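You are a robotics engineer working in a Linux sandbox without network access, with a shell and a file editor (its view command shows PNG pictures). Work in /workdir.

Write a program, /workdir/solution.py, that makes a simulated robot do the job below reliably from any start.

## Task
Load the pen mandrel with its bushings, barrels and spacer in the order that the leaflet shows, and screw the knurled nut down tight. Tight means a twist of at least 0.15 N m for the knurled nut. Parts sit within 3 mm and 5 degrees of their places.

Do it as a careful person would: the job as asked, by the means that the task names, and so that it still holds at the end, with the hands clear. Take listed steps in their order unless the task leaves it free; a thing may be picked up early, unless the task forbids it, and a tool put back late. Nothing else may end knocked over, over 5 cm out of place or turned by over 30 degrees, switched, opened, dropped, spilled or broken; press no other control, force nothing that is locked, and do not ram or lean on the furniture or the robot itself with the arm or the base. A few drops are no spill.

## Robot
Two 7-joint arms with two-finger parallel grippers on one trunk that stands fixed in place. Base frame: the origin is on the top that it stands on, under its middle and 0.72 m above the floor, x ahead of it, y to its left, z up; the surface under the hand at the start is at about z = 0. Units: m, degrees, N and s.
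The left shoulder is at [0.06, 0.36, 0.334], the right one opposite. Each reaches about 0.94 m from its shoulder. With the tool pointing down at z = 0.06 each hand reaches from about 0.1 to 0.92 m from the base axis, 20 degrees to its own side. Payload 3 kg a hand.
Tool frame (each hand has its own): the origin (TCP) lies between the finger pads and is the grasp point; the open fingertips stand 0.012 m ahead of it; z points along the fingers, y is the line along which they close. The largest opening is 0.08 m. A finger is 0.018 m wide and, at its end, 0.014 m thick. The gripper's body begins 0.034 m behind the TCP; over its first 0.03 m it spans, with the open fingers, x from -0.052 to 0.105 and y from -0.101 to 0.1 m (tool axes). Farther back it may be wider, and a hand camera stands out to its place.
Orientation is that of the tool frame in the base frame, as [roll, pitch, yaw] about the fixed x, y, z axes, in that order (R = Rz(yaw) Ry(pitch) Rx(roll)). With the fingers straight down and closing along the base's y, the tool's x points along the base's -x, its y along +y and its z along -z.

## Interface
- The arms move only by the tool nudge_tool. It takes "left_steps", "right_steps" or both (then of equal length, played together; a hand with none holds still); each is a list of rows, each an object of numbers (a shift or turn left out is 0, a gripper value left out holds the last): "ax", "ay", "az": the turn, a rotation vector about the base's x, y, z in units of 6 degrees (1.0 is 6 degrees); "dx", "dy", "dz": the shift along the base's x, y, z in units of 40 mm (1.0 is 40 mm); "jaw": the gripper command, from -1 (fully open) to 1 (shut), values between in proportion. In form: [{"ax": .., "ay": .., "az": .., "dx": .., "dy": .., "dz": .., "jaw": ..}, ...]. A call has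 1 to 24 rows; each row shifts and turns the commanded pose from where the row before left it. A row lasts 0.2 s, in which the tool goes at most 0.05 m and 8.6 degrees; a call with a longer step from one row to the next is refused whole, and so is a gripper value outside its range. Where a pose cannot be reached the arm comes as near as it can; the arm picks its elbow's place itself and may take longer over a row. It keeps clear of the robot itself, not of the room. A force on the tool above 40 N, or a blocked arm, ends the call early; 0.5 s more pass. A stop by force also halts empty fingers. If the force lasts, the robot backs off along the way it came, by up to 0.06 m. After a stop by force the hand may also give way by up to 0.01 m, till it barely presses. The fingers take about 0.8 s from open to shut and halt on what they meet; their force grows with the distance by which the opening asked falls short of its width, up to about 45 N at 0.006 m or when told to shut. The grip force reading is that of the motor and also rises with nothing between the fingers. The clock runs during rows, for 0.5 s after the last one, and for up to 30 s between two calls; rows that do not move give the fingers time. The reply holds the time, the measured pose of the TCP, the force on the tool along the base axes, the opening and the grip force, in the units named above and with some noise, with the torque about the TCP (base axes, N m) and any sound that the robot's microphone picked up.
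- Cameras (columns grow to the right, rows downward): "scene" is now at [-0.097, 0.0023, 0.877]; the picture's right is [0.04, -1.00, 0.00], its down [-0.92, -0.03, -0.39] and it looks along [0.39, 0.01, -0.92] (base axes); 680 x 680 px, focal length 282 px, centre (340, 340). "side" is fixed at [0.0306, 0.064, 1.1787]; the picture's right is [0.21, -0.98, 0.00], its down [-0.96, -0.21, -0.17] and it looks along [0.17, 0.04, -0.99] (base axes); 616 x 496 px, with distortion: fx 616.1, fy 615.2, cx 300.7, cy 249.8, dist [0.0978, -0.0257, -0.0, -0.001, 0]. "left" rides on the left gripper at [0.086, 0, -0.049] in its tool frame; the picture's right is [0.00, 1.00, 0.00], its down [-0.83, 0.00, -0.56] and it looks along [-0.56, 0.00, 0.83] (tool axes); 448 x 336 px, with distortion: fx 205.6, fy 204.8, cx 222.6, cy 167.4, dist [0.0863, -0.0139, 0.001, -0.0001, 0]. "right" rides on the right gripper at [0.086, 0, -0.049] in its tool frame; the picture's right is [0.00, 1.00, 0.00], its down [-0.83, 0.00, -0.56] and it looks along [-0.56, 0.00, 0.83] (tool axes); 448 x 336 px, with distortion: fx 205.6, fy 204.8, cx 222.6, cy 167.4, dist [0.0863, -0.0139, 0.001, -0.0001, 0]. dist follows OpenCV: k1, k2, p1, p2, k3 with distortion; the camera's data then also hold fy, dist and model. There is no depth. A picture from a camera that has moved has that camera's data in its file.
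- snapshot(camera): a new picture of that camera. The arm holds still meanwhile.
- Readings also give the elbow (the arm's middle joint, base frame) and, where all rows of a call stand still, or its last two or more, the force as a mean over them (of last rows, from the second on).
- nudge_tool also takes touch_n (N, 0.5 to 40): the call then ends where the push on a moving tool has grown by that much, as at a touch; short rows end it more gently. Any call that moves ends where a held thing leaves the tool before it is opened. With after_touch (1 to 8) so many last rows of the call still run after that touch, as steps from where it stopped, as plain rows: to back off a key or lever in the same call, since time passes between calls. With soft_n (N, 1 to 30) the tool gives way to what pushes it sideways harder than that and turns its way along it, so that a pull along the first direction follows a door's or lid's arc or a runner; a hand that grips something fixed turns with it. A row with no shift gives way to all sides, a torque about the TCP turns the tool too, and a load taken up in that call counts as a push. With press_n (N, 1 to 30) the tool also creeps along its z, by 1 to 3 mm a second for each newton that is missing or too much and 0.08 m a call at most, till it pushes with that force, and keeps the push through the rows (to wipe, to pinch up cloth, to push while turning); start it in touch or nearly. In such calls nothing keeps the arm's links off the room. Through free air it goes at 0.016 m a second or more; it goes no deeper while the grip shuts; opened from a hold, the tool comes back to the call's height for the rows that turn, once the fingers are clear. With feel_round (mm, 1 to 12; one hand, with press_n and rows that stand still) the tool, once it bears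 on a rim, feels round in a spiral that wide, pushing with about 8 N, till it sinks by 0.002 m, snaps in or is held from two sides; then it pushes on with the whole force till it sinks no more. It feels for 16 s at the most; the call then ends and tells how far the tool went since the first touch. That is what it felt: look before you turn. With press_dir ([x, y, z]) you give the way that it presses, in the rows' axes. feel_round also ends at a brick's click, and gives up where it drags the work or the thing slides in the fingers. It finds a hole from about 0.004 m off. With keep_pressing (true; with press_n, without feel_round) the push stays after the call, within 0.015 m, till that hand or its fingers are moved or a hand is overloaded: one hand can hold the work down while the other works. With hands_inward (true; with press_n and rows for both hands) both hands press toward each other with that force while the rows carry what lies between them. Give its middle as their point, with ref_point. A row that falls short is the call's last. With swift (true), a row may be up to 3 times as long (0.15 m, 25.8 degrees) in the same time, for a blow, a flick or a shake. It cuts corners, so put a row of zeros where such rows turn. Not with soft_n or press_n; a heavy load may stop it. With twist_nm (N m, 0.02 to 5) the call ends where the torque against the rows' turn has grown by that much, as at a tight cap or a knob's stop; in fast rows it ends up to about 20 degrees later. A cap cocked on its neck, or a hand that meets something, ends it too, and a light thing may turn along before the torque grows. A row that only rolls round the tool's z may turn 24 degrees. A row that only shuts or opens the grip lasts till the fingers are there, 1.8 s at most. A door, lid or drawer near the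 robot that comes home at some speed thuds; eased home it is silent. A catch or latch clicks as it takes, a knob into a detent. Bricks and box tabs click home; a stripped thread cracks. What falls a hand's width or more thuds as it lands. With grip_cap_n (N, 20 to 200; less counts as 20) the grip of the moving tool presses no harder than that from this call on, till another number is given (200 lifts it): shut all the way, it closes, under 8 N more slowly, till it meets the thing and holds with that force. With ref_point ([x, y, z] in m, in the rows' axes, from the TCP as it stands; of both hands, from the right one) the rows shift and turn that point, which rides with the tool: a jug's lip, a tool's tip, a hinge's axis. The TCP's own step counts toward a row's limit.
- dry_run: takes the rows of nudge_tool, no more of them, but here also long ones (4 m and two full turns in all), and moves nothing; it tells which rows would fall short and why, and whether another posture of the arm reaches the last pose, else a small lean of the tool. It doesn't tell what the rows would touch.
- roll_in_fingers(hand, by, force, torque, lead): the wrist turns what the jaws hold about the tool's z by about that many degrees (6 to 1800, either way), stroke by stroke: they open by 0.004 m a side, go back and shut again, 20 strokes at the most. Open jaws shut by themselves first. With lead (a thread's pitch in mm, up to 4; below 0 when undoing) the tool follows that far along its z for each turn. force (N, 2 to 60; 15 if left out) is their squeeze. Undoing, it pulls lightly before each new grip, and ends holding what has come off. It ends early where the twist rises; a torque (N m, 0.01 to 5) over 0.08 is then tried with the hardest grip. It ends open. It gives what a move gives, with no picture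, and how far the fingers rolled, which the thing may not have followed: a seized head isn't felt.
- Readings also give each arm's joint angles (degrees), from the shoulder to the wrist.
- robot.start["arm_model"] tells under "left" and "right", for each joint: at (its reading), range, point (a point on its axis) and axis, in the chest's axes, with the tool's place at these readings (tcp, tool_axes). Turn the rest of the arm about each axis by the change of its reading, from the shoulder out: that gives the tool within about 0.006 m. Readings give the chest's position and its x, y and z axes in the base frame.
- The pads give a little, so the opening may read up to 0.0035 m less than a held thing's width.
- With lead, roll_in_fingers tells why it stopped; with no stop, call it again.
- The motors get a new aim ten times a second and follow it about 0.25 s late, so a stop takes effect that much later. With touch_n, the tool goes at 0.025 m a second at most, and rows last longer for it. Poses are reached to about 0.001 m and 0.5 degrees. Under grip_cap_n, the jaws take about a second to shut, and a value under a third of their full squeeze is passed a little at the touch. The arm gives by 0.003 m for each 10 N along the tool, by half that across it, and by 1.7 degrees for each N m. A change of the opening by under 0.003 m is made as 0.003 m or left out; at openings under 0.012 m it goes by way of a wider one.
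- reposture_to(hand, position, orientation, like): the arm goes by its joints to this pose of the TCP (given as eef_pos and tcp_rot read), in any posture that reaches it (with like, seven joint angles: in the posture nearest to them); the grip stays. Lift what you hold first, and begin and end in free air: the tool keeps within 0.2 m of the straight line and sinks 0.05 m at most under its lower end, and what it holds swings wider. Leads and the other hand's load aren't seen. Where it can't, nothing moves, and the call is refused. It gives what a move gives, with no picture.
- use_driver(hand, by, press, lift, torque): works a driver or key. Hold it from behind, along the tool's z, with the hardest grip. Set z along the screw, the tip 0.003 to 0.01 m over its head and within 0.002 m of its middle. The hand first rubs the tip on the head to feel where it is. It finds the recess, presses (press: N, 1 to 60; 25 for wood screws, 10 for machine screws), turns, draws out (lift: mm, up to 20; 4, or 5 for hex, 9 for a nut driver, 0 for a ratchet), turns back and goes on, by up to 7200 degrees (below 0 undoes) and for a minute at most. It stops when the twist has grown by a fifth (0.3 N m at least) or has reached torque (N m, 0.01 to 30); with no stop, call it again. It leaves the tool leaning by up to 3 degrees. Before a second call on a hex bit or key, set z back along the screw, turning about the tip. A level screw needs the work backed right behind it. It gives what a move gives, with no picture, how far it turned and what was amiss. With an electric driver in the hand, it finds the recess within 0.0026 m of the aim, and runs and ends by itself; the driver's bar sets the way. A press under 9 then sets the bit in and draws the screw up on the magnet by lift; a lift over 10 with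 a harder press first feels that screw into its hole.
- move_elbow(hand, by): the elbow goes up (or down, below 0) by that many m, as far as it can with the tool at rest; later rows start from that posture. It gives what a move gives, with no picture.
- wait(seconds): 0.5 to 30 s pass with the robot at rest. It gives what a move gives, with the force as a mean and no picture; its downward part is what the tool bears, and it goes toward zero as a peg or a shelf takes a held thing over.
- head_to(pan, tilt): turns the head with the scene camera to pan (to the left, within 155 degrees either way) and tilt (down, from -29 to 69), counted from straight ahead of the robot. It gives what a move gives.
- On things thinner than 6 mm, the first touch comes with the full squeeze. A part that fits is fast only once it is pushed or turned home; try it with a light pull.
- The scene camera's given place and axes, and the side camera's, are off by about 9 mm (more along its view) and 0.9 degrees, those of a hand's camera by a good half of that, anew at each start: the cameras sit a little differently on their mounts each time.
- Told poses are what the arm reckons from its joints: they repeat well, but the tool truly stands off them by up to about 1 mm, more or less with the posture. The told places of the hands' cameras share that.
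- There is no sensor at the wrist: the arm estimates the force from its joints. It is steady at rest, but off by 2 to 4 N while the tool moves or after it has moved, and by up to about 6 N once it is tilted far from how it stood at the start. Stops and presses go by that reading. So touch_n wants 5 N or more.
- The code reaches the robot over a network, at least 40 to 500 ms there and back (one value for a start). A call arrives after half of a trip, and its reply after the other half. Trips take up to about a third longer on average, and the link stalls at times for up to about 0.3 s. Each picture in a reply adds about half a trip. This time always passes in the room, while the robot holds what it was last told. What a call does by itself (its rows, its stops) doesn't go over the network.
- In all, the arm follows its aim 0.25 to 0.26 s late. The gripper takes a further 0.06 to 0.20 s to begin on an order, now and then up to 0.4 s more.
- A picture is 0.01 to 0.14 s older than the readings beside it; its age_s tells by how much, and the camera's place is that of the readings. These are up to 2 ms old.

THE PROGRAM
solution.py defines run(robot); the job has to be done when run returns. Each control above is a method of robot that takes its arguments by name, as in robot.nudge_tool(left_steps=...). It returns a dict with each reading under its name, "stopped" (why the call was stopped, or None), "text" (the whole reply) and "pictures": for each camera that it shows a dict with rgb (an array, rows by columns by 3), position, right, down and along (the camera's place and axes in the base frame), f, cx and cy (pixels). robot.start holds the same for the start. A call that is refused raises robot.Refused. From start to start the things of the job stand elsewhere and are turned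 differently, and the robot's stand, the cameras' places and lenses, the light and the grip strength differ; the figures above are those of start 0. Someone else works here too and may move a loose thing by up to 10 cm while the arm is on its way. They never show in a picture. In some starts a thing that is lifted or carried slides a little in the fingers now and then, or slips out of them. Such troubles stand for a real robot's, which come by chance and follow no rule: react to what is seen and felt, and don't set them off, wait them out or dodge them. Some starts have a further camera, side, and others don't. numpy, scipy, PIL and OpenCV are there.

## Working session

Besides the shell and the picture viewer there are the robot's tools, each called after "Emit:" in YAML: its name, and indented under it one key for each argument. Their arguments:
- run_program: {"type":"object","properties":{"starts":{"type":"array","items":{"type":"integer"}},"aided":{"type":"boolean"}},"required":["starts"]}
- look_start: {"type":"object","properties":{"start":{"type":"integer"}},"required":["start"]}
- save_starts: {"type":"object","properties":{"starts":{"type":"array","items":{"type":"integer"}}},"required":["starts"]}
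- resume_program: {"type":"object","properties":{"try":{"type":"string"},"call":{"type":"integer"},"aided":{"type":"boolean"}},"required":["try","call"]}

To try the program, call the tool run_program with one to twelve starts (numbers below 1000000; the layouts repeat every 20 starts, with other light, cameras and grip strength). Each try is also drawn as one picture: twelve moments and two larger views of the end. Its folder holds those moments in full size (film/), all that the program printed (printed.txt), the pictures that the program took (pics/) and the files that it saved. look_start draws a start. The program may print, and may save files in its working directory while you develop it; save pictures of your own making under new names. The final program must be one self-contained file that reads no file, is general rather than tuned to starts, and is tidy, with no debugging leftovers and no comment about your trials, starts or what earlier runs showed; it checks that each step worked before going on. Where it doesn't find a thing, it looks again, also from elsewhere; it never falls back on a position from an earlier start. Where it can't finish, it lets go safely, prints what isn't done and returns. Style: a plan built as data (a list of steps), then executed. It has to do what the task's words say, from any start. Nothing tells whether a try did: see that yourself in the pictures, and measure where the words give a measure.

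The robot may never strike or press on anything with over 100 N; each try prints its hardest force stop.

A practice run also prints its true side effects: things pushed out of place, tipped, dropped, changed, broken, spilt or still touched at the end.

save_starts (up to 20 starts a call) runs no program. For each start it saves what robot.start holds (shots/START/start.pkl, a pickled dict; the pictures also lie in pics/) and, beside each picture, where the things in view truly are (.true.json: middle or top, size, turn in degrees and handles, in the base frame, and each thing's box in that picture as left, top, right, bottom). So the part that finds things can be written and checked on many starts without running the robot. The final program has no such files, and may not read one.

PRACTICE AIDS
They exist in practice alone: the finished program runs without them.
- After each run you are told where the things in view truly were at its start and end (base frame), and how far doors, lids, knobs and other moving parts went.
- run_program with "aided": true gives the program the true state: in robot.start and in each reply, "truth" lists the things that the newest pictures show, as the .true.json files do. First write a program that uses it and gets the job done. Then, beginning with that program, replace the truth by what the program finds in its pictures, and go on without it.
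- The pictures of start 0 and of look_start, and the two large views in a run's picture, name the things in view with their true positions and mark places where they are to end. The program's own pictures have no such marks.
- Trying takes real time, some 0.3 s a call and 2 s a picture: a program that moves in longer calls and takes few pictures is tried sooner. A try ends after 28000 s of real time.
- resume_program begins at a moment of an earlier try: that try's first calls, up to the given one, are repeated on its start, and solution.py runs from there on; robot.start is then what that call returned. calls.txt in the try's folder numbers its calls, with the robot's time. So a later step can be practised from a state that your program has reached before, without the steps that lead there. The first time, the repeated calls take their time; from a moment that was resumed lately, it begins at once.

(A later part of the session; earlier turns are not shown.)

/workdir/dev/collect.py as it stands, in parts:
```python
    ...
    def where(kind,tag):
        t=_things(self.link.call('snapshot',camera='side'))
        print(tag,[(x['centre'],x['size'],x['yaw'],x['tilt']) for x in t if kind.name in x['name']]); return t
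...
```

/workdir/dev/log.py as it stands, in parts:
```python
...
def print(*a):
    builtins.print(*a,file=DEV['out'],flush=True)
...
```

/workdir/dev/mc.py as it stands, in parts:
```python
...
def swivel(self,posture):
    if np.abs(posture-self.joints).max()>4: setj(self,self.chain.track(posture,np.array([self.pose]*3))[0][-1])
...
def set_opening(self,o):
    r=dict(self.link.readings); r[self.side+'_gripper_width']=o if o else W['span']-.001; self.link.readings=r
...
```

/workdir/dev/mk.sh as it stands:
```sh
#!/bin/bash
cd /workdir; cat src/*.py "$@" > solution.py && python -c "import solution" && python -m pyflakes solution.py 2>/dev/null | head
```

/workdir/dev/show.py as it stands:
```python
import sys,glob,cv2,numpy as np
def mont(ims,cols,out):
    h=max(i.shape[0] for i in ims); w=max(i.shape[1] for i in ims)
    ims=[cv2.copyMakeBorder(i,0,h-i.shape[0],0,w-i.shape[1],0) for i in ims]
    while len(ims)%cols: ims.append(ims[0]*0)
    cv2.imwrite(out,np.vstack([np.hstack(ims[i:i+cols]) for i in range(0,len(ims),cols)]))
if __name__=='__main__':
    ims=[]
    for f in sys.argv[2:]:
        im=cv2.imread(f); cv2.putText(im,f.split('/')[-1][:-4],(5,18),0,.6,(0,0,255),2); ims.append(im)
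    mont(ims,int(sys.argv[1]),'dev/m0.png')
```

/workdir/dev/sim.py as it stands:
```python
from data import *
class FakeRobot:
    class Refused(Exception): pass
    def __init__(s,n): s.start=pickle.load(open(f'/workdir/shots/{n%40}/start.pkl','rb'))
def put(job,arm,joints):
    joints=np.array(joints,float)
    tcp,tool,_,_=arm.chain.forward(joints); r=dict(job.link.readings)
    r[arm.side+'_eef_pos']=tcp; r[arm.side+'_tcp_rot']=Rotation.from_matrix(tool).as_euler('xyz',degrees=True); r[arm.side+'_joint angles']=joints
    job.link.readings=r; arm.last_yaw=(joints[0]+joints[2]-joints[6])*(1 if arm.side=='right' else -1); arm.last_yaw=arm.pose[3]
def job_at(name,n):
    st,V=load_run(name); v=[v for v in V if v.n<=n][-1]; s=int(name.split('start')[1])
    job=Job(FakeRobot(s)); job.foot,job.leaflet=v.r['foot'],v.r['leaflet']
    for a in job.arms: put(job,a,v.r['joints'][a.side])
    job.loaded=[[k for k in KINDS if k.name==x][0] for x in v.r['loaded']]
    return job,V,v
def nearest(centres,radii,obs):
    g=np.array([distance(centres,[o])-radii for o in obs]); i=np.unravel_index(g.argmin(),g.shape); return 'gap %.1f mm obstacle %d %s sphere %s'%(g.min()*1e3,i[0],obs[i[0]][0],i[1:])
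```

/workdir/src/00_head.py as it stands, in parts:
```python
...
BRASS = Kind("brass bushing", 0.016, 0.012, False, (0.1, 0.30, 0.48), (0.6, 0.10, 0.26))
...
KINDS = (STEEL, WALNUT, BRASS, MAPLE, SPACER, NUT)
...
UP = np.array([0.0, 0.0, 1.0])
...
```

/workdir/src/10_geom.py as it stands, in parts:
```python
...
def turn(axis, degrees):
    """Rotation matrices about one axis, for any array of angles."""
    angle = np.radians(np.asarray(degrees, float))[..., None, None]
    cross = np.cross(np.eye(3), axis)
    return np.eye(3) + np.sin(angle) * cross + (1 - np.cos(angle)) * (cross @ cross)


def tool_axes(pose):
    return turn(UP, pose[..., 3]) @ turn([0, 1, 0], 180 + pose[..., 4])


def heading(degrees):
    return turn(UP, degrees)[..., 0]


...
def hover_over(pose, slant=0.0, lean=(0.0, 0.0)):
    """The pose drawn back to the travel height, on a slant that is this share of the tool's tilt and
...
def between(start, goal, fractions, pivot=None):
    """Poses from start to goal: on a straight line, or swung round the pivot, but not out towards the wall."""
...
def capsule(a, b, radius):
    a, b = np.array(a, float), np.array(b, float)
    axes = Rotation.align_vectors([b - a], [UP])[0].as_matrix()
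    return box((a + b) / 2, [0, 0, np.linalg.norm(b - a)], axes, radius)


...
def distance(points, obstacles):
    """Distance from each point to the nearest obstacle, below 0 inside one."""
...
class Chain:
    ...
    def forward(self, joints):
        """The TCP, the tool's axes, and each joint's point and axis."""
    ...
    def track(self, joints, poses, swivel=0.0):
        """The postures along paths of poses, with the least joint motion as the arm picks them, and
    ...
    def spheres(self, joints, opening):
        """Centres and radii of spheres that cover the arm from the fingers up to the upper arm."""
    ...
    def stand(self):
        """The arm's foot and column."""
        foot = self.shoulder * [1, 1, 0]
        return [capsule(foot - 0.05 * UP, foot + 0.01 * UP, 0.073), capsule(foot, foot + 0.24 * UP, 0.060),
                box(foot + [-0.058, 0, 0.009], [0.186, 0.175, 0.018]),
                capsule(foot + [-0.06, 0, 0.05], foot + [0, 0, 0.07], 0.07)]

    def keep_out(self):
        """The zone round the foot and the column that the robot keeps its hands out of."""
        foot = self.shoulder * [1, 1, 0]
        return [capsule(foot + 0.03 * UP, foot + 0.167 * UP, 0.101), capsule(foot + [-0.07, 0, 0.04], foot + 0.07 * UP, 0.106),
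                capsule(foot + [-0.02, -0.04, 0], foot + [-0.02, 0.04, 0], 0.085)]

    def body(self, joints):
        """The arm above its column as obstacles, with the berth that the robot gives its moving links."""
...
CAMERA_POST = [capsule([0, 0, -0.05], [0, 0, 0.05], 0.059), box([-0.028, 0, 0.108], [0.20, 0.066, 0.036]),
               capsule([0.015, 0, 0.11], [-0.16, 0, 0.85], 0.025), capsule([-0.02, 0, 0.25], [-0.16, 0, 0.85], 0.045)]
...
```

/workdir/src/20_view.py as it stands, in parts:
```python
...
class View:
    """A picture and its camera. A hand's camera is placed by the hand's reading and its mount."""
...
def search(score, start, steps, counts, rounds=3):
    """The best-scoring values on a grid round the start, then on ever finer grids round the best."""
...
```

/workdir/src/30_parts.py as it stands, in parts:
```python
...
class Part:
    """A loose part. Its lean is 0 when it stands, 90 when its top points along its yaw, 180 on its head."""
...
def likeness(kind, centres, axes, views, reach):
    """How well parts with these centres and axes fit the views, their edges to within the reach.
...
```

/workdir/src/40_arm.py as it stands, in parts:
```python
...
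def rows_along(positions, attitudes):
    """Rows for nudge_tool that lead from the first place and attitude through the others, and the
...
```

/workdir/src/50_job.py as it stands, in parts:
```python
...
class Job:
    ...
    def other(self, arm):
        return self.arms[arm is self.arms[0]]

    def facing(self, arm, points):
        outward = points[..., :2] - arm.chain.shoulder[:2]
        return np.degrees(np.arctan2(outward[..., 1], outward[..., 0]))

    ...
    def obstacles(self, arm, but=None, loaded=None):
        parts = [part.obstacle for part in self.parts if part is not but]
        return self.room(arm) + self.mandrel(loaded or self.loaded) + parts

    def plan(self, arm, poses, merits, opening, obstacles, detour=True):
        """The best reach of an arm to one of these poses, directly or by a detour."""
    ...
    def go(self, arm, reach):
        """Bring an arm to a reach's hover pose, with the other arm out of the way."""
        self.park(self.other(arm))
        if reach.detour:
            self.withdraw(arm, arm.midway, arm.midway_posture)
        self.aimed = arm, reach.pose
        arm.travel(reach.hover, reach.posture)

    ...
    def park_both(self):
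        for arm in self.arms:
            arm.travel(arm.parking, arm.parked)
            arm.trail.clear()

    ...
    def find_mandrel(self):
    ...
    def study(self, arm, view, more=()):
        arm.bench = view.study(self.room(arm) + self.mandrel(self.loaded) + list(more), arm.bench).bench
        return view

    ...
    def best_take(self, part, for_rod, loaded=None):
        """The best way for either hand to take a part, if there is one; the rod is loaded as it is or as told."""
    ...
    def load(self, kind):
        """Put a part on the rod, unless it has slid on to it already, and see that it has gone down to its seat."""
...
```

```bash
cd /workdir && cat > dev/probe5.py <<'E'
import time,pickle,re
def run(robot):
    job=Job(robot); job.park_both(); job.find_mandrel()
    L,R=job.arms; rng=np.random.default_rng(0); out=[]
    for A,B in ((R,L),(L,R)):
      m=-A.chain.mirror
      job.go(A,job.plan(A,A.midway[None]+[0,0,.03,0,0],0,.04,job.obstacles(A))); A.set_opening(.04)
      base=A.joints
      for sw in ((0,-4,4) if A is R else (0,)):
        if sw:
            post=A.chain.track(base,np.tile(A.pose,(abs(sw),1)),12.0*np.sign(sw))[0][-1]; A.swivel(post)
        for i in range(700 if not sw else 350):
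            which=['other','other','post'][i%3]
            z=rng.choice([.255,.255,rng.uniform(.02,.255)]); tilt=rng.uniform(-30,50)*(rng.random()<.7)
            if which=='other':
                c=np.array([.06,.36*m,0]); a=rng.uniform(-100,10)*m; pts=[c+r*heading(a) for r in np.linspace(.33,.12,22)]
            else:
                y=rng.uniform(-.02,.16)*m; pts=[np.array([x,y,0]) for x in np.linspace(.25,.04,22)]
            yaw=job.facing(A,pts[10])+rng.uniform(-170,170)
            poses=np.array([[*p[:2],z,yaw,tilt] for p in pts])
            poses=np.vstack([A.pose*2/3+poses[0]/3,A.pose/3+poses[0]*2/3,poses])
            rows,_=rows_along(np.vstack([A.aim[0],poses[:,:3]]),np.concatenate([A.aim[1][None],tool_axes(poses)]))
            try: t=robot.dry_run(**{A.side+'_steps':rows})['text']
            except robot.Refused as e: t='refused'
            out.append(dict(which=which,side=A.side,start=A.pose,poses=poses,text=t,opening=A.opening,joints=A.joints,other=B.joints,sw=sw))
        if sw: A.swivel(base)
    pickle.dump(out,open('dry.pkl','wb'))
E
dev/mk.sh dev/probe5.py; python - <<'E'
import sys; sys.path.insert(0,'/workdir/dev')
from sim import *
job,V,v=job_at('037_start5',147); R=job.arms[1]
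job.parts=[]
way=np.array([[0.1679,0.1728,0.1035,80,0],[0.1679,0.1908,0.0135,80,0]])
R.last_yaw=80
print(R.pose,R.joints)
poses=np.concatenate([between(s,g,np.linspace(0,1,17)[1:]) for s,g in zip([R.pose,*way],way)])
P,sp=R.chain.track(R.joints,poses)
print(P[[0,8,16,24,31]],sp[[0,8,16,24,31]])
c,r=R.chain.spheres(P[-1],.028); print(nearest(c,r,job.obstacles(R)),job.rod)
E
```

```text
[ 0.168  0.143  0.254 80.044 -0.095] [ 64.1  -0.1  13.8 131.    0.1  49.   -2.2]
[[ 64.137   1.059  13.839 131.172  -0.329  47.707  -1.837]
 [ 64.822  11.353  13.366 130.982  -4.227  37.996   1.258]
 [ 66.619  22.275  11.36  128.236  -8.538  30.158   4.558]
 [ 68.238  29.442   9.578 125.263 -10.731  26.031   6.273]
 [ 69.694  35.828   8.035 121.913 -12.088  22.982   7.388]] [31.745 29.39  27.715 27.305 27.303]
gap -14.1 mm obstacle 38 [0.2   0.1   0.092] sphere (np.int64(38),) [ 0.2  0.1 -0. ]
```

Emit:
run_program:
  starts: [7]

```text
start 7: the program ran to its end; ended at 160 s after 2124 calls; force stops 0; side effects: none; picture: runs/038_start7/film.png
truly, at the start (base frame, m): steel bushing middle [0.374, 0.218, 0.007], turned -140.0 degrees; long walnut barrel middle [0.23, 0.013, 0.027], turned -115.0 degrees; brass bushing middle [0.364, 0.334, 0.006], turned 136.0 degrees; short maple barrel middle [0.271, 0.347, 0.021], turned 56.0 degrees; steel bushing middle [0.26, -0.162, 0.007], turned 63.0 degrees; mandrel spacer middle [0.156, 0.151, 0.006], turned -21.0 degrees; knurled nut middle [0.362, 0.118, 0.007], turned 58.0 degrees; oak turning square middle [0.655, 0.1, 0.62], turned -91.0 degrees; cherry turning square middle [0.655, 0.18, 0.62], turned -94.0 degrees
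truly, at the end (base frame, m): steel bushing middle [0.374, 0.218, 0.007], turned -140.0 degrees; long walnut barrel middle [0.23, 0.013, 0.027], turned -115.0 degrees; brass bushing middle [0.364, 0.334, 0.006], turned 136.0 degrees; short maple barrel middle [0.271, 0.347, 0.021], turned 56.0 degrees; steel bushing middle [0.26, -0.162, 0.007], turned 63.0 degrees; mandrel spacer middle [0.156, 0.151, 0.006], turned -21.0 degrees; knurled nut middle [0.362, 0.118, 0.007], turned 58.0 degrees; pen mandrel leaflet middle [0.551, 0.236, 0.133], turned -88.0 degrees
```

```bash
cd /workdir && python - <<'E'
import sys; sys.path.insert(0,'/workdir/dev')
from sim import *
job,V,v=job_at('037_start5',142); R=job.arms[1]
print(v.n,R.pose,R.joints)
# rise to hover
P,_=R.chain.track(R.joints,between(R.pose,hover_over(R.pose),np.linspace(0,1,10))); put(job,R,P[-1]); print(R.pose,R.joints)
p=Part(BRASS,np.array([.167,.192,.006])); job.parts=[p]
t=job.best_take(p,True); r=t.reach; print(r)
P,sp=R.chain.track(r.posture,between(r.hover,r.pose,np.linspace(0,1,13))); print(P[::3])
c,rr=R.chain.spheres(P[-1],.028); print(nearest(c,rr,job.obstacles(R,p)))
E
python - <<'E'
import pickle,collections,re
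D=pickle.load(open('/workdir/runs/038_start7/dry.pkl','rb'))
c=collections.Counter(re.sub(r'[\d.]+','N',d['text'])[:230] for d in D)
for k,n in c.most_common(14): print(n,k)
E
```

```text
141 [ 0.197  0.019  0.125 88.095  0.108] [ 63.6   0.4   6.5 155.7  -0.2  24.  -17.8]
[ 0.197  0.019  0.255 88.095  0.108] [ 64.222 -18.879   5.999 151.126   2.582  47.785 -19.923]
261 every row is in reach
72 right hand would fall short: row N, N, N, N, N, N, N, N, N, N, N, N, N (row N: the arm would meet the other arm; short by N m and N degrees; no clear posture reaches the last pose from here)
70 right hand would fall short: row N, N, N, N, N, N, N, N, N, N, N, N, N, N, N, N, N, N, N, N, N, N (row N: the arm would meet the robot's body; short by N m and N degrees; no clear posture reaches the last pose from here)
60 right hand would fall short: row N, N, N, N, N, N, N, N (row N: the arm would meet the other arm; short by N m and N degrees; no clear posture reaches the last pose from here)
58 right hand would fall short: row N, N, N, N, N, N, N (row N: the arm would meet the other arm; short by N m and N degrees; no clear posture reaches the last pose from here)
58 right hand would fall short: row N, N, N, N, N, N, N, N, N (row N: the arm would meet the other arm; short by N m and N degrees; no clear posture reaches the last pose from here)
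54 right hand would fall short: row N, N, N, N, N, N, N, N, N, N, N, N (row N: the arm would meet the other arm; short by N m and N degrees; no clear posture reaches the last pose from here)
49 right hand would fall short: row N, N, N, N, N, N (row N: the arm would meet the other arm; short by N m and N degrees; no clear posture reaches the last pose from here)
46 right hand would fall short: row N, N, N, N, N, N, N, N, N, N, N (row N: the arm would meet the other arm; short by N m and N degrees; no clear posture reaches the last pose from here)
44 right hand would fall short: row N, N, N, N, N, N, N, N, N, N (row N: the arm would meet the other arm; short by N m and N degrees; no clear posture reaches the last pose from here)
41 left hand would fall short: row N, N, N, N, N, N, N, N, N, N, N, N, N (row N: the arm would meet the other arm; short by N m and N degrees; no clear posture reaches the last pose from here)
40 left hand would fall short: row N, N, N, N, N, N, N, N, N, N, N, N, N, N, N, N, N, N, N, N, N, N (row N: the arm would meet the robot's body; short by N m and N degrees; no clear posture reaches the last pose from here)
35 right hand would fall short: row N, N, N, N, N, N, N, N, N, N, N, N, N, N (row N: the arm would meet the other arm; short by N m and N degrees; no clear posture reaches the last pose from here)
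32 left hand would fall short: row N, N, N, N, N, N, N, N, N, N, N (row N: the arm would meet the other arm; short by N m and N degrees; no clear posture reaches the last pose from here)Traceback (most recent call last):
  File "<stdin>", line 8, in <module>
  File "<string>", line 1381, in best_take
  File "<string>", line 1202, in obstacles
  File "<string>", line 1197, in room
AttributeError: 'NoneType' object has no attribute 'chain'
```

```bash
cd /workdir && sed -i 's/    job.loaded=\[\[k for k in KINDS/    job.loader=min(job.arms,key=lambda arm: abs(np.linalg.norm((job.rod-arm.chain.shoulder)[:2])-0.48))\n&/' dev/sim.py && python - <<'E'
import sys; sys.path.insert(0,'/workdir/dev')
from sim import *
job,V,v=job_at('037_start5',142); R=job.arms[1]
P,_=R.chain.track(R.joints,between(R.pose,hover_over(R.pose),np.linspace(0,1,10))); put(job,R,P[-1]); print(R.pose,R.joints)
p=Part(BRASS,np.array([.167,.192,.006])); job.parts=[p]
t=job.best_take(p,True); r=t.reach; print(r)
P,sp=R.chain.track(r.posture,between(r.hover,r.pose,np.linspace(0,1,13))); print(P[::3])
c,rr=R.chain.spheres(P[-1],.028); print(nearest(c,rr,job.obstacles(R,p)))
E
cat > dev/t34.py <<'E'
from sim import *
import re
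D=pickle.load(open('/workdir/runs/038_start7/dry.pkl','rb')); job=Job(FakeRobot(7)); arms=dict(left=job.arms[0],right=job.arms[1]); out=[]
for side in arms:
  A=arms[side]; S=[d for d in D if d['side']==side and d['text']!='refused']
  way=np.array([np.vstack([between(d['start'],d['poses'][2],np.linspace(0,1,19)[1:]),d['poses'][3:]]) for d in S]).swapaxes(0,1)
  P,sp=A.chain.track(np.array([d['joints'] for d in S]),way)
  for i,d in enumerate(S):
    m=re.search(r'fall short: row (\d+).*?\(row \d+: ([^;]*);',d['text'])
    row=int(m.group(1)) if m else 25; why=m.group(2) if m else 'ok'
    if row<5: continue
    k=row-3+17   # index of first failing pose
    if sp[:min(k,len(sp)),i].min()<2: continue
    out.append(dict(side=side,why=why,which=d['which'],sw=d['sw'],good=P[k-1,i],bad=P[k,i] if row<25 else None,pose=way[k-1,i],other=d['other']))
import collections; print(collections.Counter((o['which'],o['why']) for o in out))
pickle.dump(out,open('/workdir/dev/dryT.pkl','wb'))
E
python dev/t34.py
```

```text
[ 0.197  0.019  0.255 88.095  0.108] [ 64.222 -18.879   5.999 151.126   2.582  47.785 -19.923]
Reach(choice=np.int64(488), pose=array([ 0.167,  0.192,  0.013, 80.   ,  0.   ]), hover=array([ 0.167,  0.144,  0.255, 80.   ,  0.   ]), posture=array([100.094,  -0.072, -22.089, 130.833,  -0.031,  49.232,  -1.965]), clearance=np.float64(0.013588591804292519), merit=np.float64(-8.802373744733211), detour=False)
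[[100.094  -0.072 -22.089 130.833  -0.031  49.232  -1.965]
 [ 99.877   8.221 -21.616 131.161   4.584  41.278  -4.975]
 [ 98.581  17.384 -19.573 129.645  10.222  34.342  -8.62 ]
 [ 96.171  26.895 -16.21  126.339  15.321  28.552 -11.884]
 [ 93.432  36.559 -12.645 121.373  18.793  23.876 -14.057]]
gap 13.6 mm obstacle 38 [0.2   0.1   0.092] sphere (np.int64(38),)
Counter({('other', 'the arm would meet the other arm'): 876, ('post', "the arm would meet the robot's body"): 241, ('post', 'ok'): 237, ('other', "the arm would meet the robot's body"): 104, ('post', 'the arm would meet the other arm'): 95, ('other', 'ok'): 7})
```

```bash
cd /workdir && cat > dev/t35.py <<'E'
from sim import *
T=pickle.load(open('/workdir/dev/dryT.pkl','rb')); job=Job(FakeRobot(7)); L,R=job.arms
def data(why):
    S=[o for o in T if why in o['why']]; C=[]
    for o in S:
        A=L if o['side']=='left' else R
        c,r=A.chain.spheres((o['good']+o['bad'])/2,.04); C.append(c*[1,-A.chain.mirror,1])
    return S,np.array(C),r
if __name__=='__main__':
  S,C,r=data('other arm')
  print(S[0]['other'],S[-1]['other'])
  obs=L.chain.body(L.parked)+L.chain.keep_out()+L.chain.stand()
  G=np.array([distance(C,[o])-r for o in obs])*1e3   # obs, sample, sphere
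  g=G.min((0,2)); print(np.percentile(g,[0,1,5,25,50,75,95,99,100]).round(1))
  io=G.min(2).argmin(0); isp=G.min(0).argmin(1)
  for k in sorted(set(zip(io,isp))):
    m=(io==k[0])&(isp==k[1])
    if m.sum()>3: print(k[0],k[1],m.sum(),np.percentile(g[m],[0,25,50,75,100]).round())
  S,C,r=data("body")
  obs=CAMERA_POST+R.chain.keep_out()+L.chain.keep_out()+L.chain.body(L.parked)
  G=np.array([distance(C,[o])-r for o in obs])*1e3   # obs, sample, sphere
  g=G.min((0,2)); print(np.percentile(g,[0,1,5,25,50,75,95,99,100]).round(1))
  io=G.min(2).argmin(0); isp=G.min(0).argmin(1)
  for k in sorted(set(zip(io,isp))):
    m=(io==k[0])&(isp==k[1])
    if m.sum()>3: print(k[0],k[1],m.sum(),np.percentile(g[m],[0,25,50,75,100]).round())
E
python dev/t35.py
```

```text
[-24.2 -38.    0.4 147.    0.3  70.8   0. ] [-24.  -37.8   0.2 146.8   0.3  71.    0.1]
[-74.2 -69.8 -41.1  -8.6   7.9  17.5  23.9  28.3  43.2]
0 6 29 [-9.  4. 11. 19. 29.]
0 16 29 [-8.  6. 11. 14. 23.]
0 17 161 [-14.  10.  16.  21.  43.]
0 23 141 [-16.   8.  16.  21.  30.]
0 24 16 [ 1. 13. 18. 20. 24.]
0 25 18 [ 4. 12. 14. 19. 24.]
0 26 14 [-12.   6.  14.  18.  21.]
0 27 19 [ 1. 12. 15. 22. 23.]
0 28 85 [-10.   6.  14.  20.  32.]
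0 31 39 [-23.  -2.   5.  11.  27.]
0 32 4 [ 5.  9. 11. 14. 20.]
0 34 10 [ 8. 18. 20. 21. 25.]
0 35 16 [ 7. 12. 15. 20. 24.]
0 36 32 [-11.  -1.   7.  15.  21.]
0 40 49 [-46. -23. -15.  -1.  24.]
2 28 5 [-22. -19.  -8.  -3.   5.]
2 40 6 [-53. -44. -36. -11.  -4.]
10 36 34 [-74. -70. -38. -16.   8.]
11 36 104 [-48. -39. -28. -15.  13.]
12 36 33 [-32. -18.  -9.  -2.  19.]
16 36 4 [18. 18. 20. 23. 24.]
17 36 23 [-51.  -5.   5.  15.  22.]
17 40 11 [ 1.  9. 12. 17. 28.]
19 28 6 [-54. -52. -48. -35. -12.]
19 36 17 [-64. -45. -34. -21.   3.]
20 6 13 [-33. -25. -10.  -6.   1.]
20 16 10 [-40. -10.  -2.  10.  14.]
20 17 4 [-4. -1.  0.  1.  2.]
20 28 11 [-35. -24. -16.  -1.   3.]
[-89.9 -83.8 -75.  -57.3 -44.6 -30.1   0.3   2.6   5.3]
3 6 5 [-42. -41. -40. -39. -37.]
3 16 14 [-47. -43. -39. -36. -31.]
3 28 13 [-49. -43. -41. -38. -36.]
3 31 5 [-59. -55. -46. -43. -36.]
3 35 7 [-50. -47. -43. -37. -30.]
3 36 25 [-55. -50. -47. -45. -39.]
3 37 6 [-69. -54. -50. -49. -40.]
3 39 6 [-67. -65. -62. -51. -36.]
3 40 153 [-90. -69. -57. -46.  -2.]
3 41 12 [-80. -71. -51. -39. -24.]
7 6 7 [-10.  -1.   0.   2.   5.]
7 16 6 [-5. -0.  1.  2.  4.]
7 17 5 [-4. -4. -2. -1.  3.]
7 23 6 [-5. -4. -3.  0.  2.]
7 28 8 [-18. -13.  -5.  -1.   2.]
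8 6 9 [-7. -5. -2. -1. -0.]
8 16 9 [-7. -5. -4.  1.  2.]
10 40 7 [-46. -18. -14. -12.  -1.]
12 40 5 [-43. -28. -27. -25. -18.]
```

```bash
cd /workdir && python - <<'E'
import sys; sys.path.insert(0,'/workdir/dev')
from sim import *
for name,n,side,way in (('037_start12',236,1,[[.1273,.1217,.033,15.8,10],[.1435,.1261,.2332,15.8,10]]),('037_start14',388,0,[[.131,-.075,.016,-70,20],[.151,-.133,.246,-70,20]])):
    job,V,v=job_at(name,n); R=job.arms[side]; R.last_yaw=way[0][3]; print(v.n,R.pose,R.joints)
    for u in V[-6:]: print(u.n,u.tcp,u.r['joints'][R.side])
    way=np.array(way); poses=np.concatenate([between(s,g,np.linspace(0,1,17)[1:]) for s,g in zip([R.pose,*way],way)])
    P,sp=R.chain.track(R.joints,poses); print(P[-1],sp[-1])
    c,r=R.chain.spheres(P[-1],.034); O=job.other(R); print(nearest(c,r,O.chain.body(O.parked)),nearest(c,r,CAMERA_POST))
E
grep -n "rise" runs/037_start14/log.txt | head -3;  python dev/sum.py 037_start14 376 392 f | grep -v PARTS | cut -c1-200
```

```text
235 [ 0.131  0.122  0.076 15.862 10.002] [ 62.7  20.2  16.6 136.3   6.7  29.   56.7]
216 [0.249 0.15  0.255] [ 60.7   4.5   8.9 125.2  -0.7  50.1  -4.9]
219 [0.25  0.15  0.196] [ 60.5  10.    9.1 127.8  -2.1  42.1  -3.9]
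226 [0.222 0.075 0.157] [ 60.9   3.5   8.6 144.4  -1.   32.1   0.6]
231 [0.147 0.126 0.255] [ 61.1  -1.3  16.2 131.4  11.1  54.9  56.3]
233 [0.136 0.123 0.131] [ 61.6  12.4  17.4 136.3   8.8  36.7  55.6]
235 [0.131 0.122 0.076] [ 62.7  20.2  16.6 136.3   6.7  29.   56.7]
[ 59.92    0.749  17.872 132.514  10.93   52.002  54.87 ] 31.76803241593006
gap 18.7 mm obstacle 0 [0.06  0.36  0.334] sphere (np.int64(23),) gap 51.3 mm obstacle 3 [-0.09  0.    0.55] sphere (np.int64(41),)
385 [  0.142  -0.109   0.051 -70.056  19.88 ] [ 68.5  26.9  10.3 126.6  -2.4  46.6  10.4]
369 [ 0.142 -0.108  0.106] [ 67.8  19.6  11.2 127.4  -0.8  53.2   9.6]
371 [ 0.143 -0.108  0.05 ] [ 68.1  26.9  10.6 126.7  -2.6  46.6  10.5]
378 [ 0.151 -0.13   0.255] [ 66.3   7.9  12.6 117.9   1.4  74.    8.4]
381 [ 0.143 -0.109  0.254] [ 66.1   4.4  12.9 122.5   2.2  72.8   8.1]
383 [ 0.142 -0.108  0.105] [ 68.3  19.6  10.8 127.4  -0.6  53.1   9.5]
385 [ 0.142 -0.108  0.051] [ 68.5  26.9  10.3 126.6  -2.4  46.6  10.4]
[ 66.872   9.189  12.055 117.638   1.246  73.137   8.539] 30.08749619371483
gap 15.1 mm obstacle 0 [ 0.06  -0.36   0.334] sphere (np.int64(31),) gap 73.3 mm obstacle 3 [-0.09  0.    0.55] sphere (np.int64(42),)
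183:  160 nudg r rise [259.7, 192.1, 254.7] [180.0, 10.1, -110.0] F [2.0, -1.0, -1.4] Tz -0.05 w 0.027 t 364.6 
291:  256 nudg r rise [200.1, -0.6, 255.1] [180.0, -19.9, -105.3] F [1.8, -4.0, 0.2] Tz -0.23 w 0.0116 t 572.9 
364:  318 nudg r rise [200.5, 2.8, 255.0] [-179.8, -49.9, -105.4] F [-0.4, -1.4, -0.4] Tz -0.02 w 0.015 t 701.9 
  376 nudg l let_go [142.3, -107.3, 117.1] [-180.0, -19.9, 110.0] w 0.036 t 812.9
  377 nudg l rise [150.8, -129.5, 255.2] [-180.0, -19.9, 110.0] w 0.036 t 814.8
377 right best_take 792 ([0.142, -0.109, 0.016, 40.0, 20.0], gap 10 merit -25) 3.3s
377 left best_take 792 ([0.142, -0.109, 0.016, -70.0, 20.0], gap 23 merit -20) 2.0s
  379 nudg l go [143.1, -108.5, 254.5] [-180.0, -19.9, 110.0] w 0.036 t 820.4
  380 nudg l pick [143.1, -108.7, 254.4] [-180.0, -19.9, 110.0] w 0.036 t 821.4
  382 nudg l pick [142.1, -108.0, 105.2] [-180.0, -20.0, 110.0] w 0.036 t 823.9
  384 nudg l pick [142.4, -108.1, 50.5] [-180.0, -19.9, 110.0] w 0.036 t 826.1
  386 nudg l pick touch_n=12 [142.8, -108.5, 15.1] [-180.0, -19.9, 110.0] w 0.036 t 829.4
  387 nudg l pick [142.8, -108.4, 15.2] [-180.0, -19.9, 110.0] w 0.023 t 830.6
  388 nudg l pick [142.7, -107.7, 95.1] [-180.0, -19.8, 109.9] w 0.0 t 832.0 row 4 SLIP
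388 Could not start the nut on the thread: the left hand ...: row 4 SLIP.
  389 wait r recover [380.1, -500.2, 379.8] [-179.8, 0.2, 156.1] w 0.0796 t 834.8
  390 nudg l let_go [142.7, -107.8, 94.6] [-180.0, -19.9, 110.0] w 0.036 t 836.2
  391 nudg l rise [151.4, -133.1, 245.9] [-180.0, -19.9, 109.9] w 0.036 t 838.1
391 Could not start the nut on the thread: the left hand ...: it fell short.
  392 wait r recover [380.1, -500.2, 379.8] [-179.8, 0.2, 156.1] w 0.0796 t 840.9
```

```bash
cd /workdir && cat > dev/t36.py <<'E'
from t35 import *
S,C,r=data('other arm')
S2=pickle.load(open('/workdir/dev/dryS.pkl','rb')); ko=L.chain.keep_out(); sh=L.chain.shoulder; across=L.chain.forward(L.parked)[3][1]
C2=np.array([c for w,o,p,op,(c,rr) in S2 if w=='other' and o and (distance(c[:37],ko)-rr[:37]).min()>.006]); print(C2.shape,C.shape)
up=L.chain.body(L.parked)[3:]
far=(distance(C,up)-r).min(1)>.0
CC=np.concatenate([C[far],C2]); print(far.sum())
def model(v): return [capsule(sh-v[0]*across,sh+v[0]*across,v[1]),capsule(sh+v[2]*across,sh-.15*UP,v[3]),capsule(sh-v[2]*across,sh-.15*UP,v[4])]
def res(v): return (distance(CC,model(v[:5])+ko)-r-np.r_[np.zeros(31),v[5],0,0,v[6],v[6],v[6],v[7],v[7],v[7],v[8],v[9],np.zeros(7)]).min(1)*1e3
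v0=[.06,.085,.06,.07,.07,0,0,0,0,0]
f=least_squares(res,v0,loss='soft_l1',f_scale=3,x_scale=.01); print(f.x.round(4))
for v in (v0,f.x,[.06,.088,.06,.062,.062,0,0,0,0,0]):
    g=res(np.array(v)); print(np.percentile(g,[0,1,5,25,50,75,95,99,100]).round(1))
    G=distance(CC,model(v)+ko)-r; i=G.argmin(1)
    print(' '.join('%d:%d %s'%(k,(i==k).sum(),np.percentile(g[i==k],[10,50,90]).round().astype(int)) for k in np.unique(i) if (i==k).sum()>8))
E
cd dev && python t36.py
```

```text
(12, 49, 3) (971, 49, 3)
759
[ 0.086  0.06   0.034  0.072  0.021 -0.011 -0.003 -0.003 -0.12  -0.07 ]
[-62.7 -49.9 -30.6 -12.2  -3.8   2.3   8.8  14.8  26.2]
6:33 [-18  -6   6] 16:32 [-17  -7   2] 17:161 [-12  -1   8] 23:146 [-14   0   8] 24:17 [-7  0  3] 25:20 [-9 -2  7] 26:14 [-13  -3   3] 27:22 [-11  -2   6] 28:98 [-19  -3   7] 31:46 [-27  -9   3] 32:9 [-8  3 17] 34:16 [-6  4  8] 35:24 [-10  -2   6] 36:43 [-24 -10   0] 40:78 [-48 -22  -7]
[-39.6 -27.5 -12.5  -5.1  -0.1   4.9  13.5  22.7  32.7]
6:27 [-18  -5   8] 16:26 [-11  -5   6] 17:160 [-7  0 13] 23:151 [-9  0  9] 24:13 [-4  0  4] 25:25 [-6  0  7] 26:14 [-7 -2  2] 27:22 [-5 -2  6] 28:99 [-8  1  7] 31:46 [-9  0 10] 32:11 [ 0  9 16] 33:12 [ 0  6 11] 34:13 [ 4  7 11] 35:27 [-8  6 12] 36:36 [-12  -8   2] 40:74 [-21   1  18] 41:9 [-27   6   9]
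[-65.7 -52.4 -33.5 -15.1  -6.6  -0.7   5.8  11.8  23.2]
6:33 [-21  -9   3] 16:32 [-20  -9  -1] 17:160 [-15  -4   5] 23:146 [-17  -3   5] 24:17 [-10  -3   0] 25:20 [-12  -5   4] 26:14 [-16  -6   0] 27:22 [-14  -5   3] 28:98 [-22  -6   4] 31:46 [-30 -12   0] 32:10 [-11  -4  13] 34:16 [-9  1  5] 35:24 [-13  -5   3] 36:43 [-27 -13  -3] 40:77 [-48 -24 -10]
```

```bash
cd /workdir && cat > dev/t37.py <<'E'
from data import *
D=pickle.load(open('/workdir/dev/held.pkl','rb')); out=[]
S=np.arange(-10,11)*.001
for d in D:
    r=d['r']; t=d['t']
    if t['tilt'] not in (0,1,2,180): continue
    pic=dict(r['pic'],rgb=cv2.imdecode(r['png'],1))
    arm=types.SimpleNamespace(position=r['tcp'],camera_axes=r['camera_axes'],camera_place=r['camera_place'],opening=r['opening'],mount=r['mount'])
    v=View(pic,arm).study([],None); k=[k for k in KINDS if k.name==d['kind']][0]
    c=np.array(t['centre']); 
    ax=turn(UP,t['yaw'])@turn([0,1,0],180 if t['tilt']==180 and k.hub else 0)
    off=np.clip(d['off'],-1,1)*1e-3*[1,1,1]; e=v.tool@off; e[2]=0; c=c-e
    sc=likeness(k,c-S[:,None]*UP,np.tile(ax,(len(S),1,1)),[v],.0007)
    out.append((d['run'],d['n'],k.name,sc))
pickle.dump(out,open('/workdir/dev/held_scores.pkl','wb'))
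E
python dev/t37.py; python - <<'E'
import pickle,numpy as np,collections
O=pickle.load(open('/workdir/dev/held_scores.pkl','rb')); print(len(O))
for kind in sorted(set(o[2] for o in O)):
    X=np.array([o[3] for o in O if o[2]==kind])
    print(kind,len(X))
    for true in (0,3,5):
        # model is `true` mm above the truth; hypotheses 0..8 mm down
        Y=X[:,10-true:10-true+9]-np.arange(9)*.015
        for thr in (.05,.12,.2):
            est=np.where(Y.max(1)-Y[:,0]>thr,Y.argmax(1),0)
            print('   true',true,'thr',thr,dict(sorted(collections.Counter((est-true).tolist()).items())))
E
```

```text
596
brass bushing 83
   true 0 thr 0.05 {0: 82, 1: 1}
   true 0 thr 0.12 {0: 83}
   true 0 thr 0.2 {0: 83}
   true 3 thr 0.05 {-2: 2, -1: 32, 0: 47, 1: 2}
   true 3 thr 0.12 {-2: 2, -1: 32, 0: 47, 1: 2}
   true 3 thr 0.2 {-3: 1, -2: 2, -1: 32, 0: 47, 1: 1}
   true 5 thr 0.05 {-5: 1, -2: 1, -1: 32, 0: 47, 1: 2}
   true 5 thr 0.12 {-5: 1, -2: 1, -1: 32, 0: 47, 1: 2}
   true 5 thr 0.2 {-5: 1, -2: 1, -1: 32, 0: 47, 1: 2}
knurled nut 65
   true 0 thr 0.05 {0: 61, 1: 3, 7: 1}
   true 0 thr 0.12 {0: 62, 1: 3}
   true 0 thr 0.2 {0: 63, 1: 2}
   true 3 thr 0.05 {-2: 6, -1: 26, 0: 30, 1: 3}
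   true 3 thr 0.12 {-3: 1, -2: 5, -1: 26, 0: 30, 1: 3}
   true 3 thr 0.2 {-3: 1, -2: 5, -1: 26, 0: 30, 1: 3}
   true 5 thr 0.05 {-2: 6, -1: 26, 0: 30, 1: 3}
   true 5 thr 0.12 {-2: 6, -1: 26, 0: 30, 1: 3}
   true 5 thr 0.2 {-2: 6, -1: 26, 0: 30, 1: 3}
long walnut barrel 88
   true 0 thr 0.05 {0: 75, 1: 8, 2: 3, 3: 2}
   true 0 thr 0.12 {0: 76, 1: 7, 2: 3, 3: 2}
   true 0 thr 0.2 {0: 83, 1: 2, 2: 1, 3: 2}
   true 3 thr 0.05 {-2: 1, -1: 23, 0: 48, 1: 12, 2: 2, 3: 2}
   true 3 thr 0.12 {-2: 1, -1: 23, 0: 48, 1: 12, 2: 2, 3: 2}
   true 3 thr 0.2 {-2: 1, -1: 23, 0: 48, 1: 12, 2: 2, 3: 2}
   true 5 thr 0.05 {-2: 1, -1: 23, 0: 48, 1: 12, 2: 2, 3: 2}
   true 5 thr 0.12 {-2: 1, -1: 23, 0: 48, 1: 12, 2: 2, 3: 2}
   true 5 thr 0.2 {-2: 1, -1: 23, 0: 48, 1: 12, 2: 2, 3: 2}
short maple barrel 76
   true 0 thr 0.05 {0: 67, 1: 8, 8: 1}
   true 0 thr 0.12 {0: 71, 1: 4, 8: 1}
   true 0 thr 0.2 {0: 72, 1: 3, 8: 1}
   true 3 thr 0.05 {-2: 5, -1: 25, 0: 34, 1: 12}
   true 3 thr 0.12 {-2: 5, -1: 25, 0: 34, 1: 12}
   true 3 thr 0.2 {-3: 3, -2: 3, -1: 24, 0: 34, 1: 12}
   true 5 thr 0.05 {-2: 5, -1: 25, 0: 34, 1: 12}
   true 5 thr 0.12 {-2: 5, -1: 25, 0: 34, 1: 12}
   true 5 thr 0.2 {-2: 5, -1: 25, 0: 34, 1: 12}
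spacer 74
   true 0 thr 0.05 {0: 71, 1: 3}
   true 0 thr 0.12 {0: 73, 1: 1}
   true 0 thr 0.2 {0: 73, 1: 1}
   true 3 thr 0.05 {-3: 4, -1: 29, 0: 38, 1: 3}
   true 3 thr 0.12 {-3: 4, -1: 29, 0: 38, 1: 3}
   true 3 thr 0.2 {-3: 5, -1: 29, 0: 37, 1: 3}
   true 5 thr 0.05 {-3: 2, -2: 2, -1: 29, 0: 38, 1: 3}
   true 5 thr 0.12 {-5: 2, -2: 2, -1: 29, 0: 38, 1: 3}
   true 5 thr 0.2 {-5: 4, -1: 29, 0: 38, 1: 3}
steel bushing 210
   true 0 thr 0.05 {0: 201, 1: 7, 2: 1, 4: 1}
   true 0 thr 0.12 {0: 205, 1: 3, 2: 1, 4: 1}
   true 0 thr 0.2 {0: 207, 1: 2, 4: 1}
   true 3 thr 0.05 {-2: 9, -1: 97, 0: 94, 1: 9, 2: 1}
   true 3 thr 0.12 {-3: 2, -2: 9, -1: 96, 0: 93, 1: 9, 2: 1}
   true 3 thr 0.2 {-3: 4, -2: 9, -1: 96, 0: 93, 1: 7, 2: 1}
   true 5 thr 0.05 {-5: 1, -2: 9, -1: 97, 0: 93, 1: 9, 2: 1}
   true 5 thr 0.12 {-5: 1, -2: 9, -1: 97, 0: 93, 1: 9, 2: 1}
   true 5 thr 0.2 {-5: 1, -2: 9, -1: 97, 0: 93, 1: 9, 2: 1}
```

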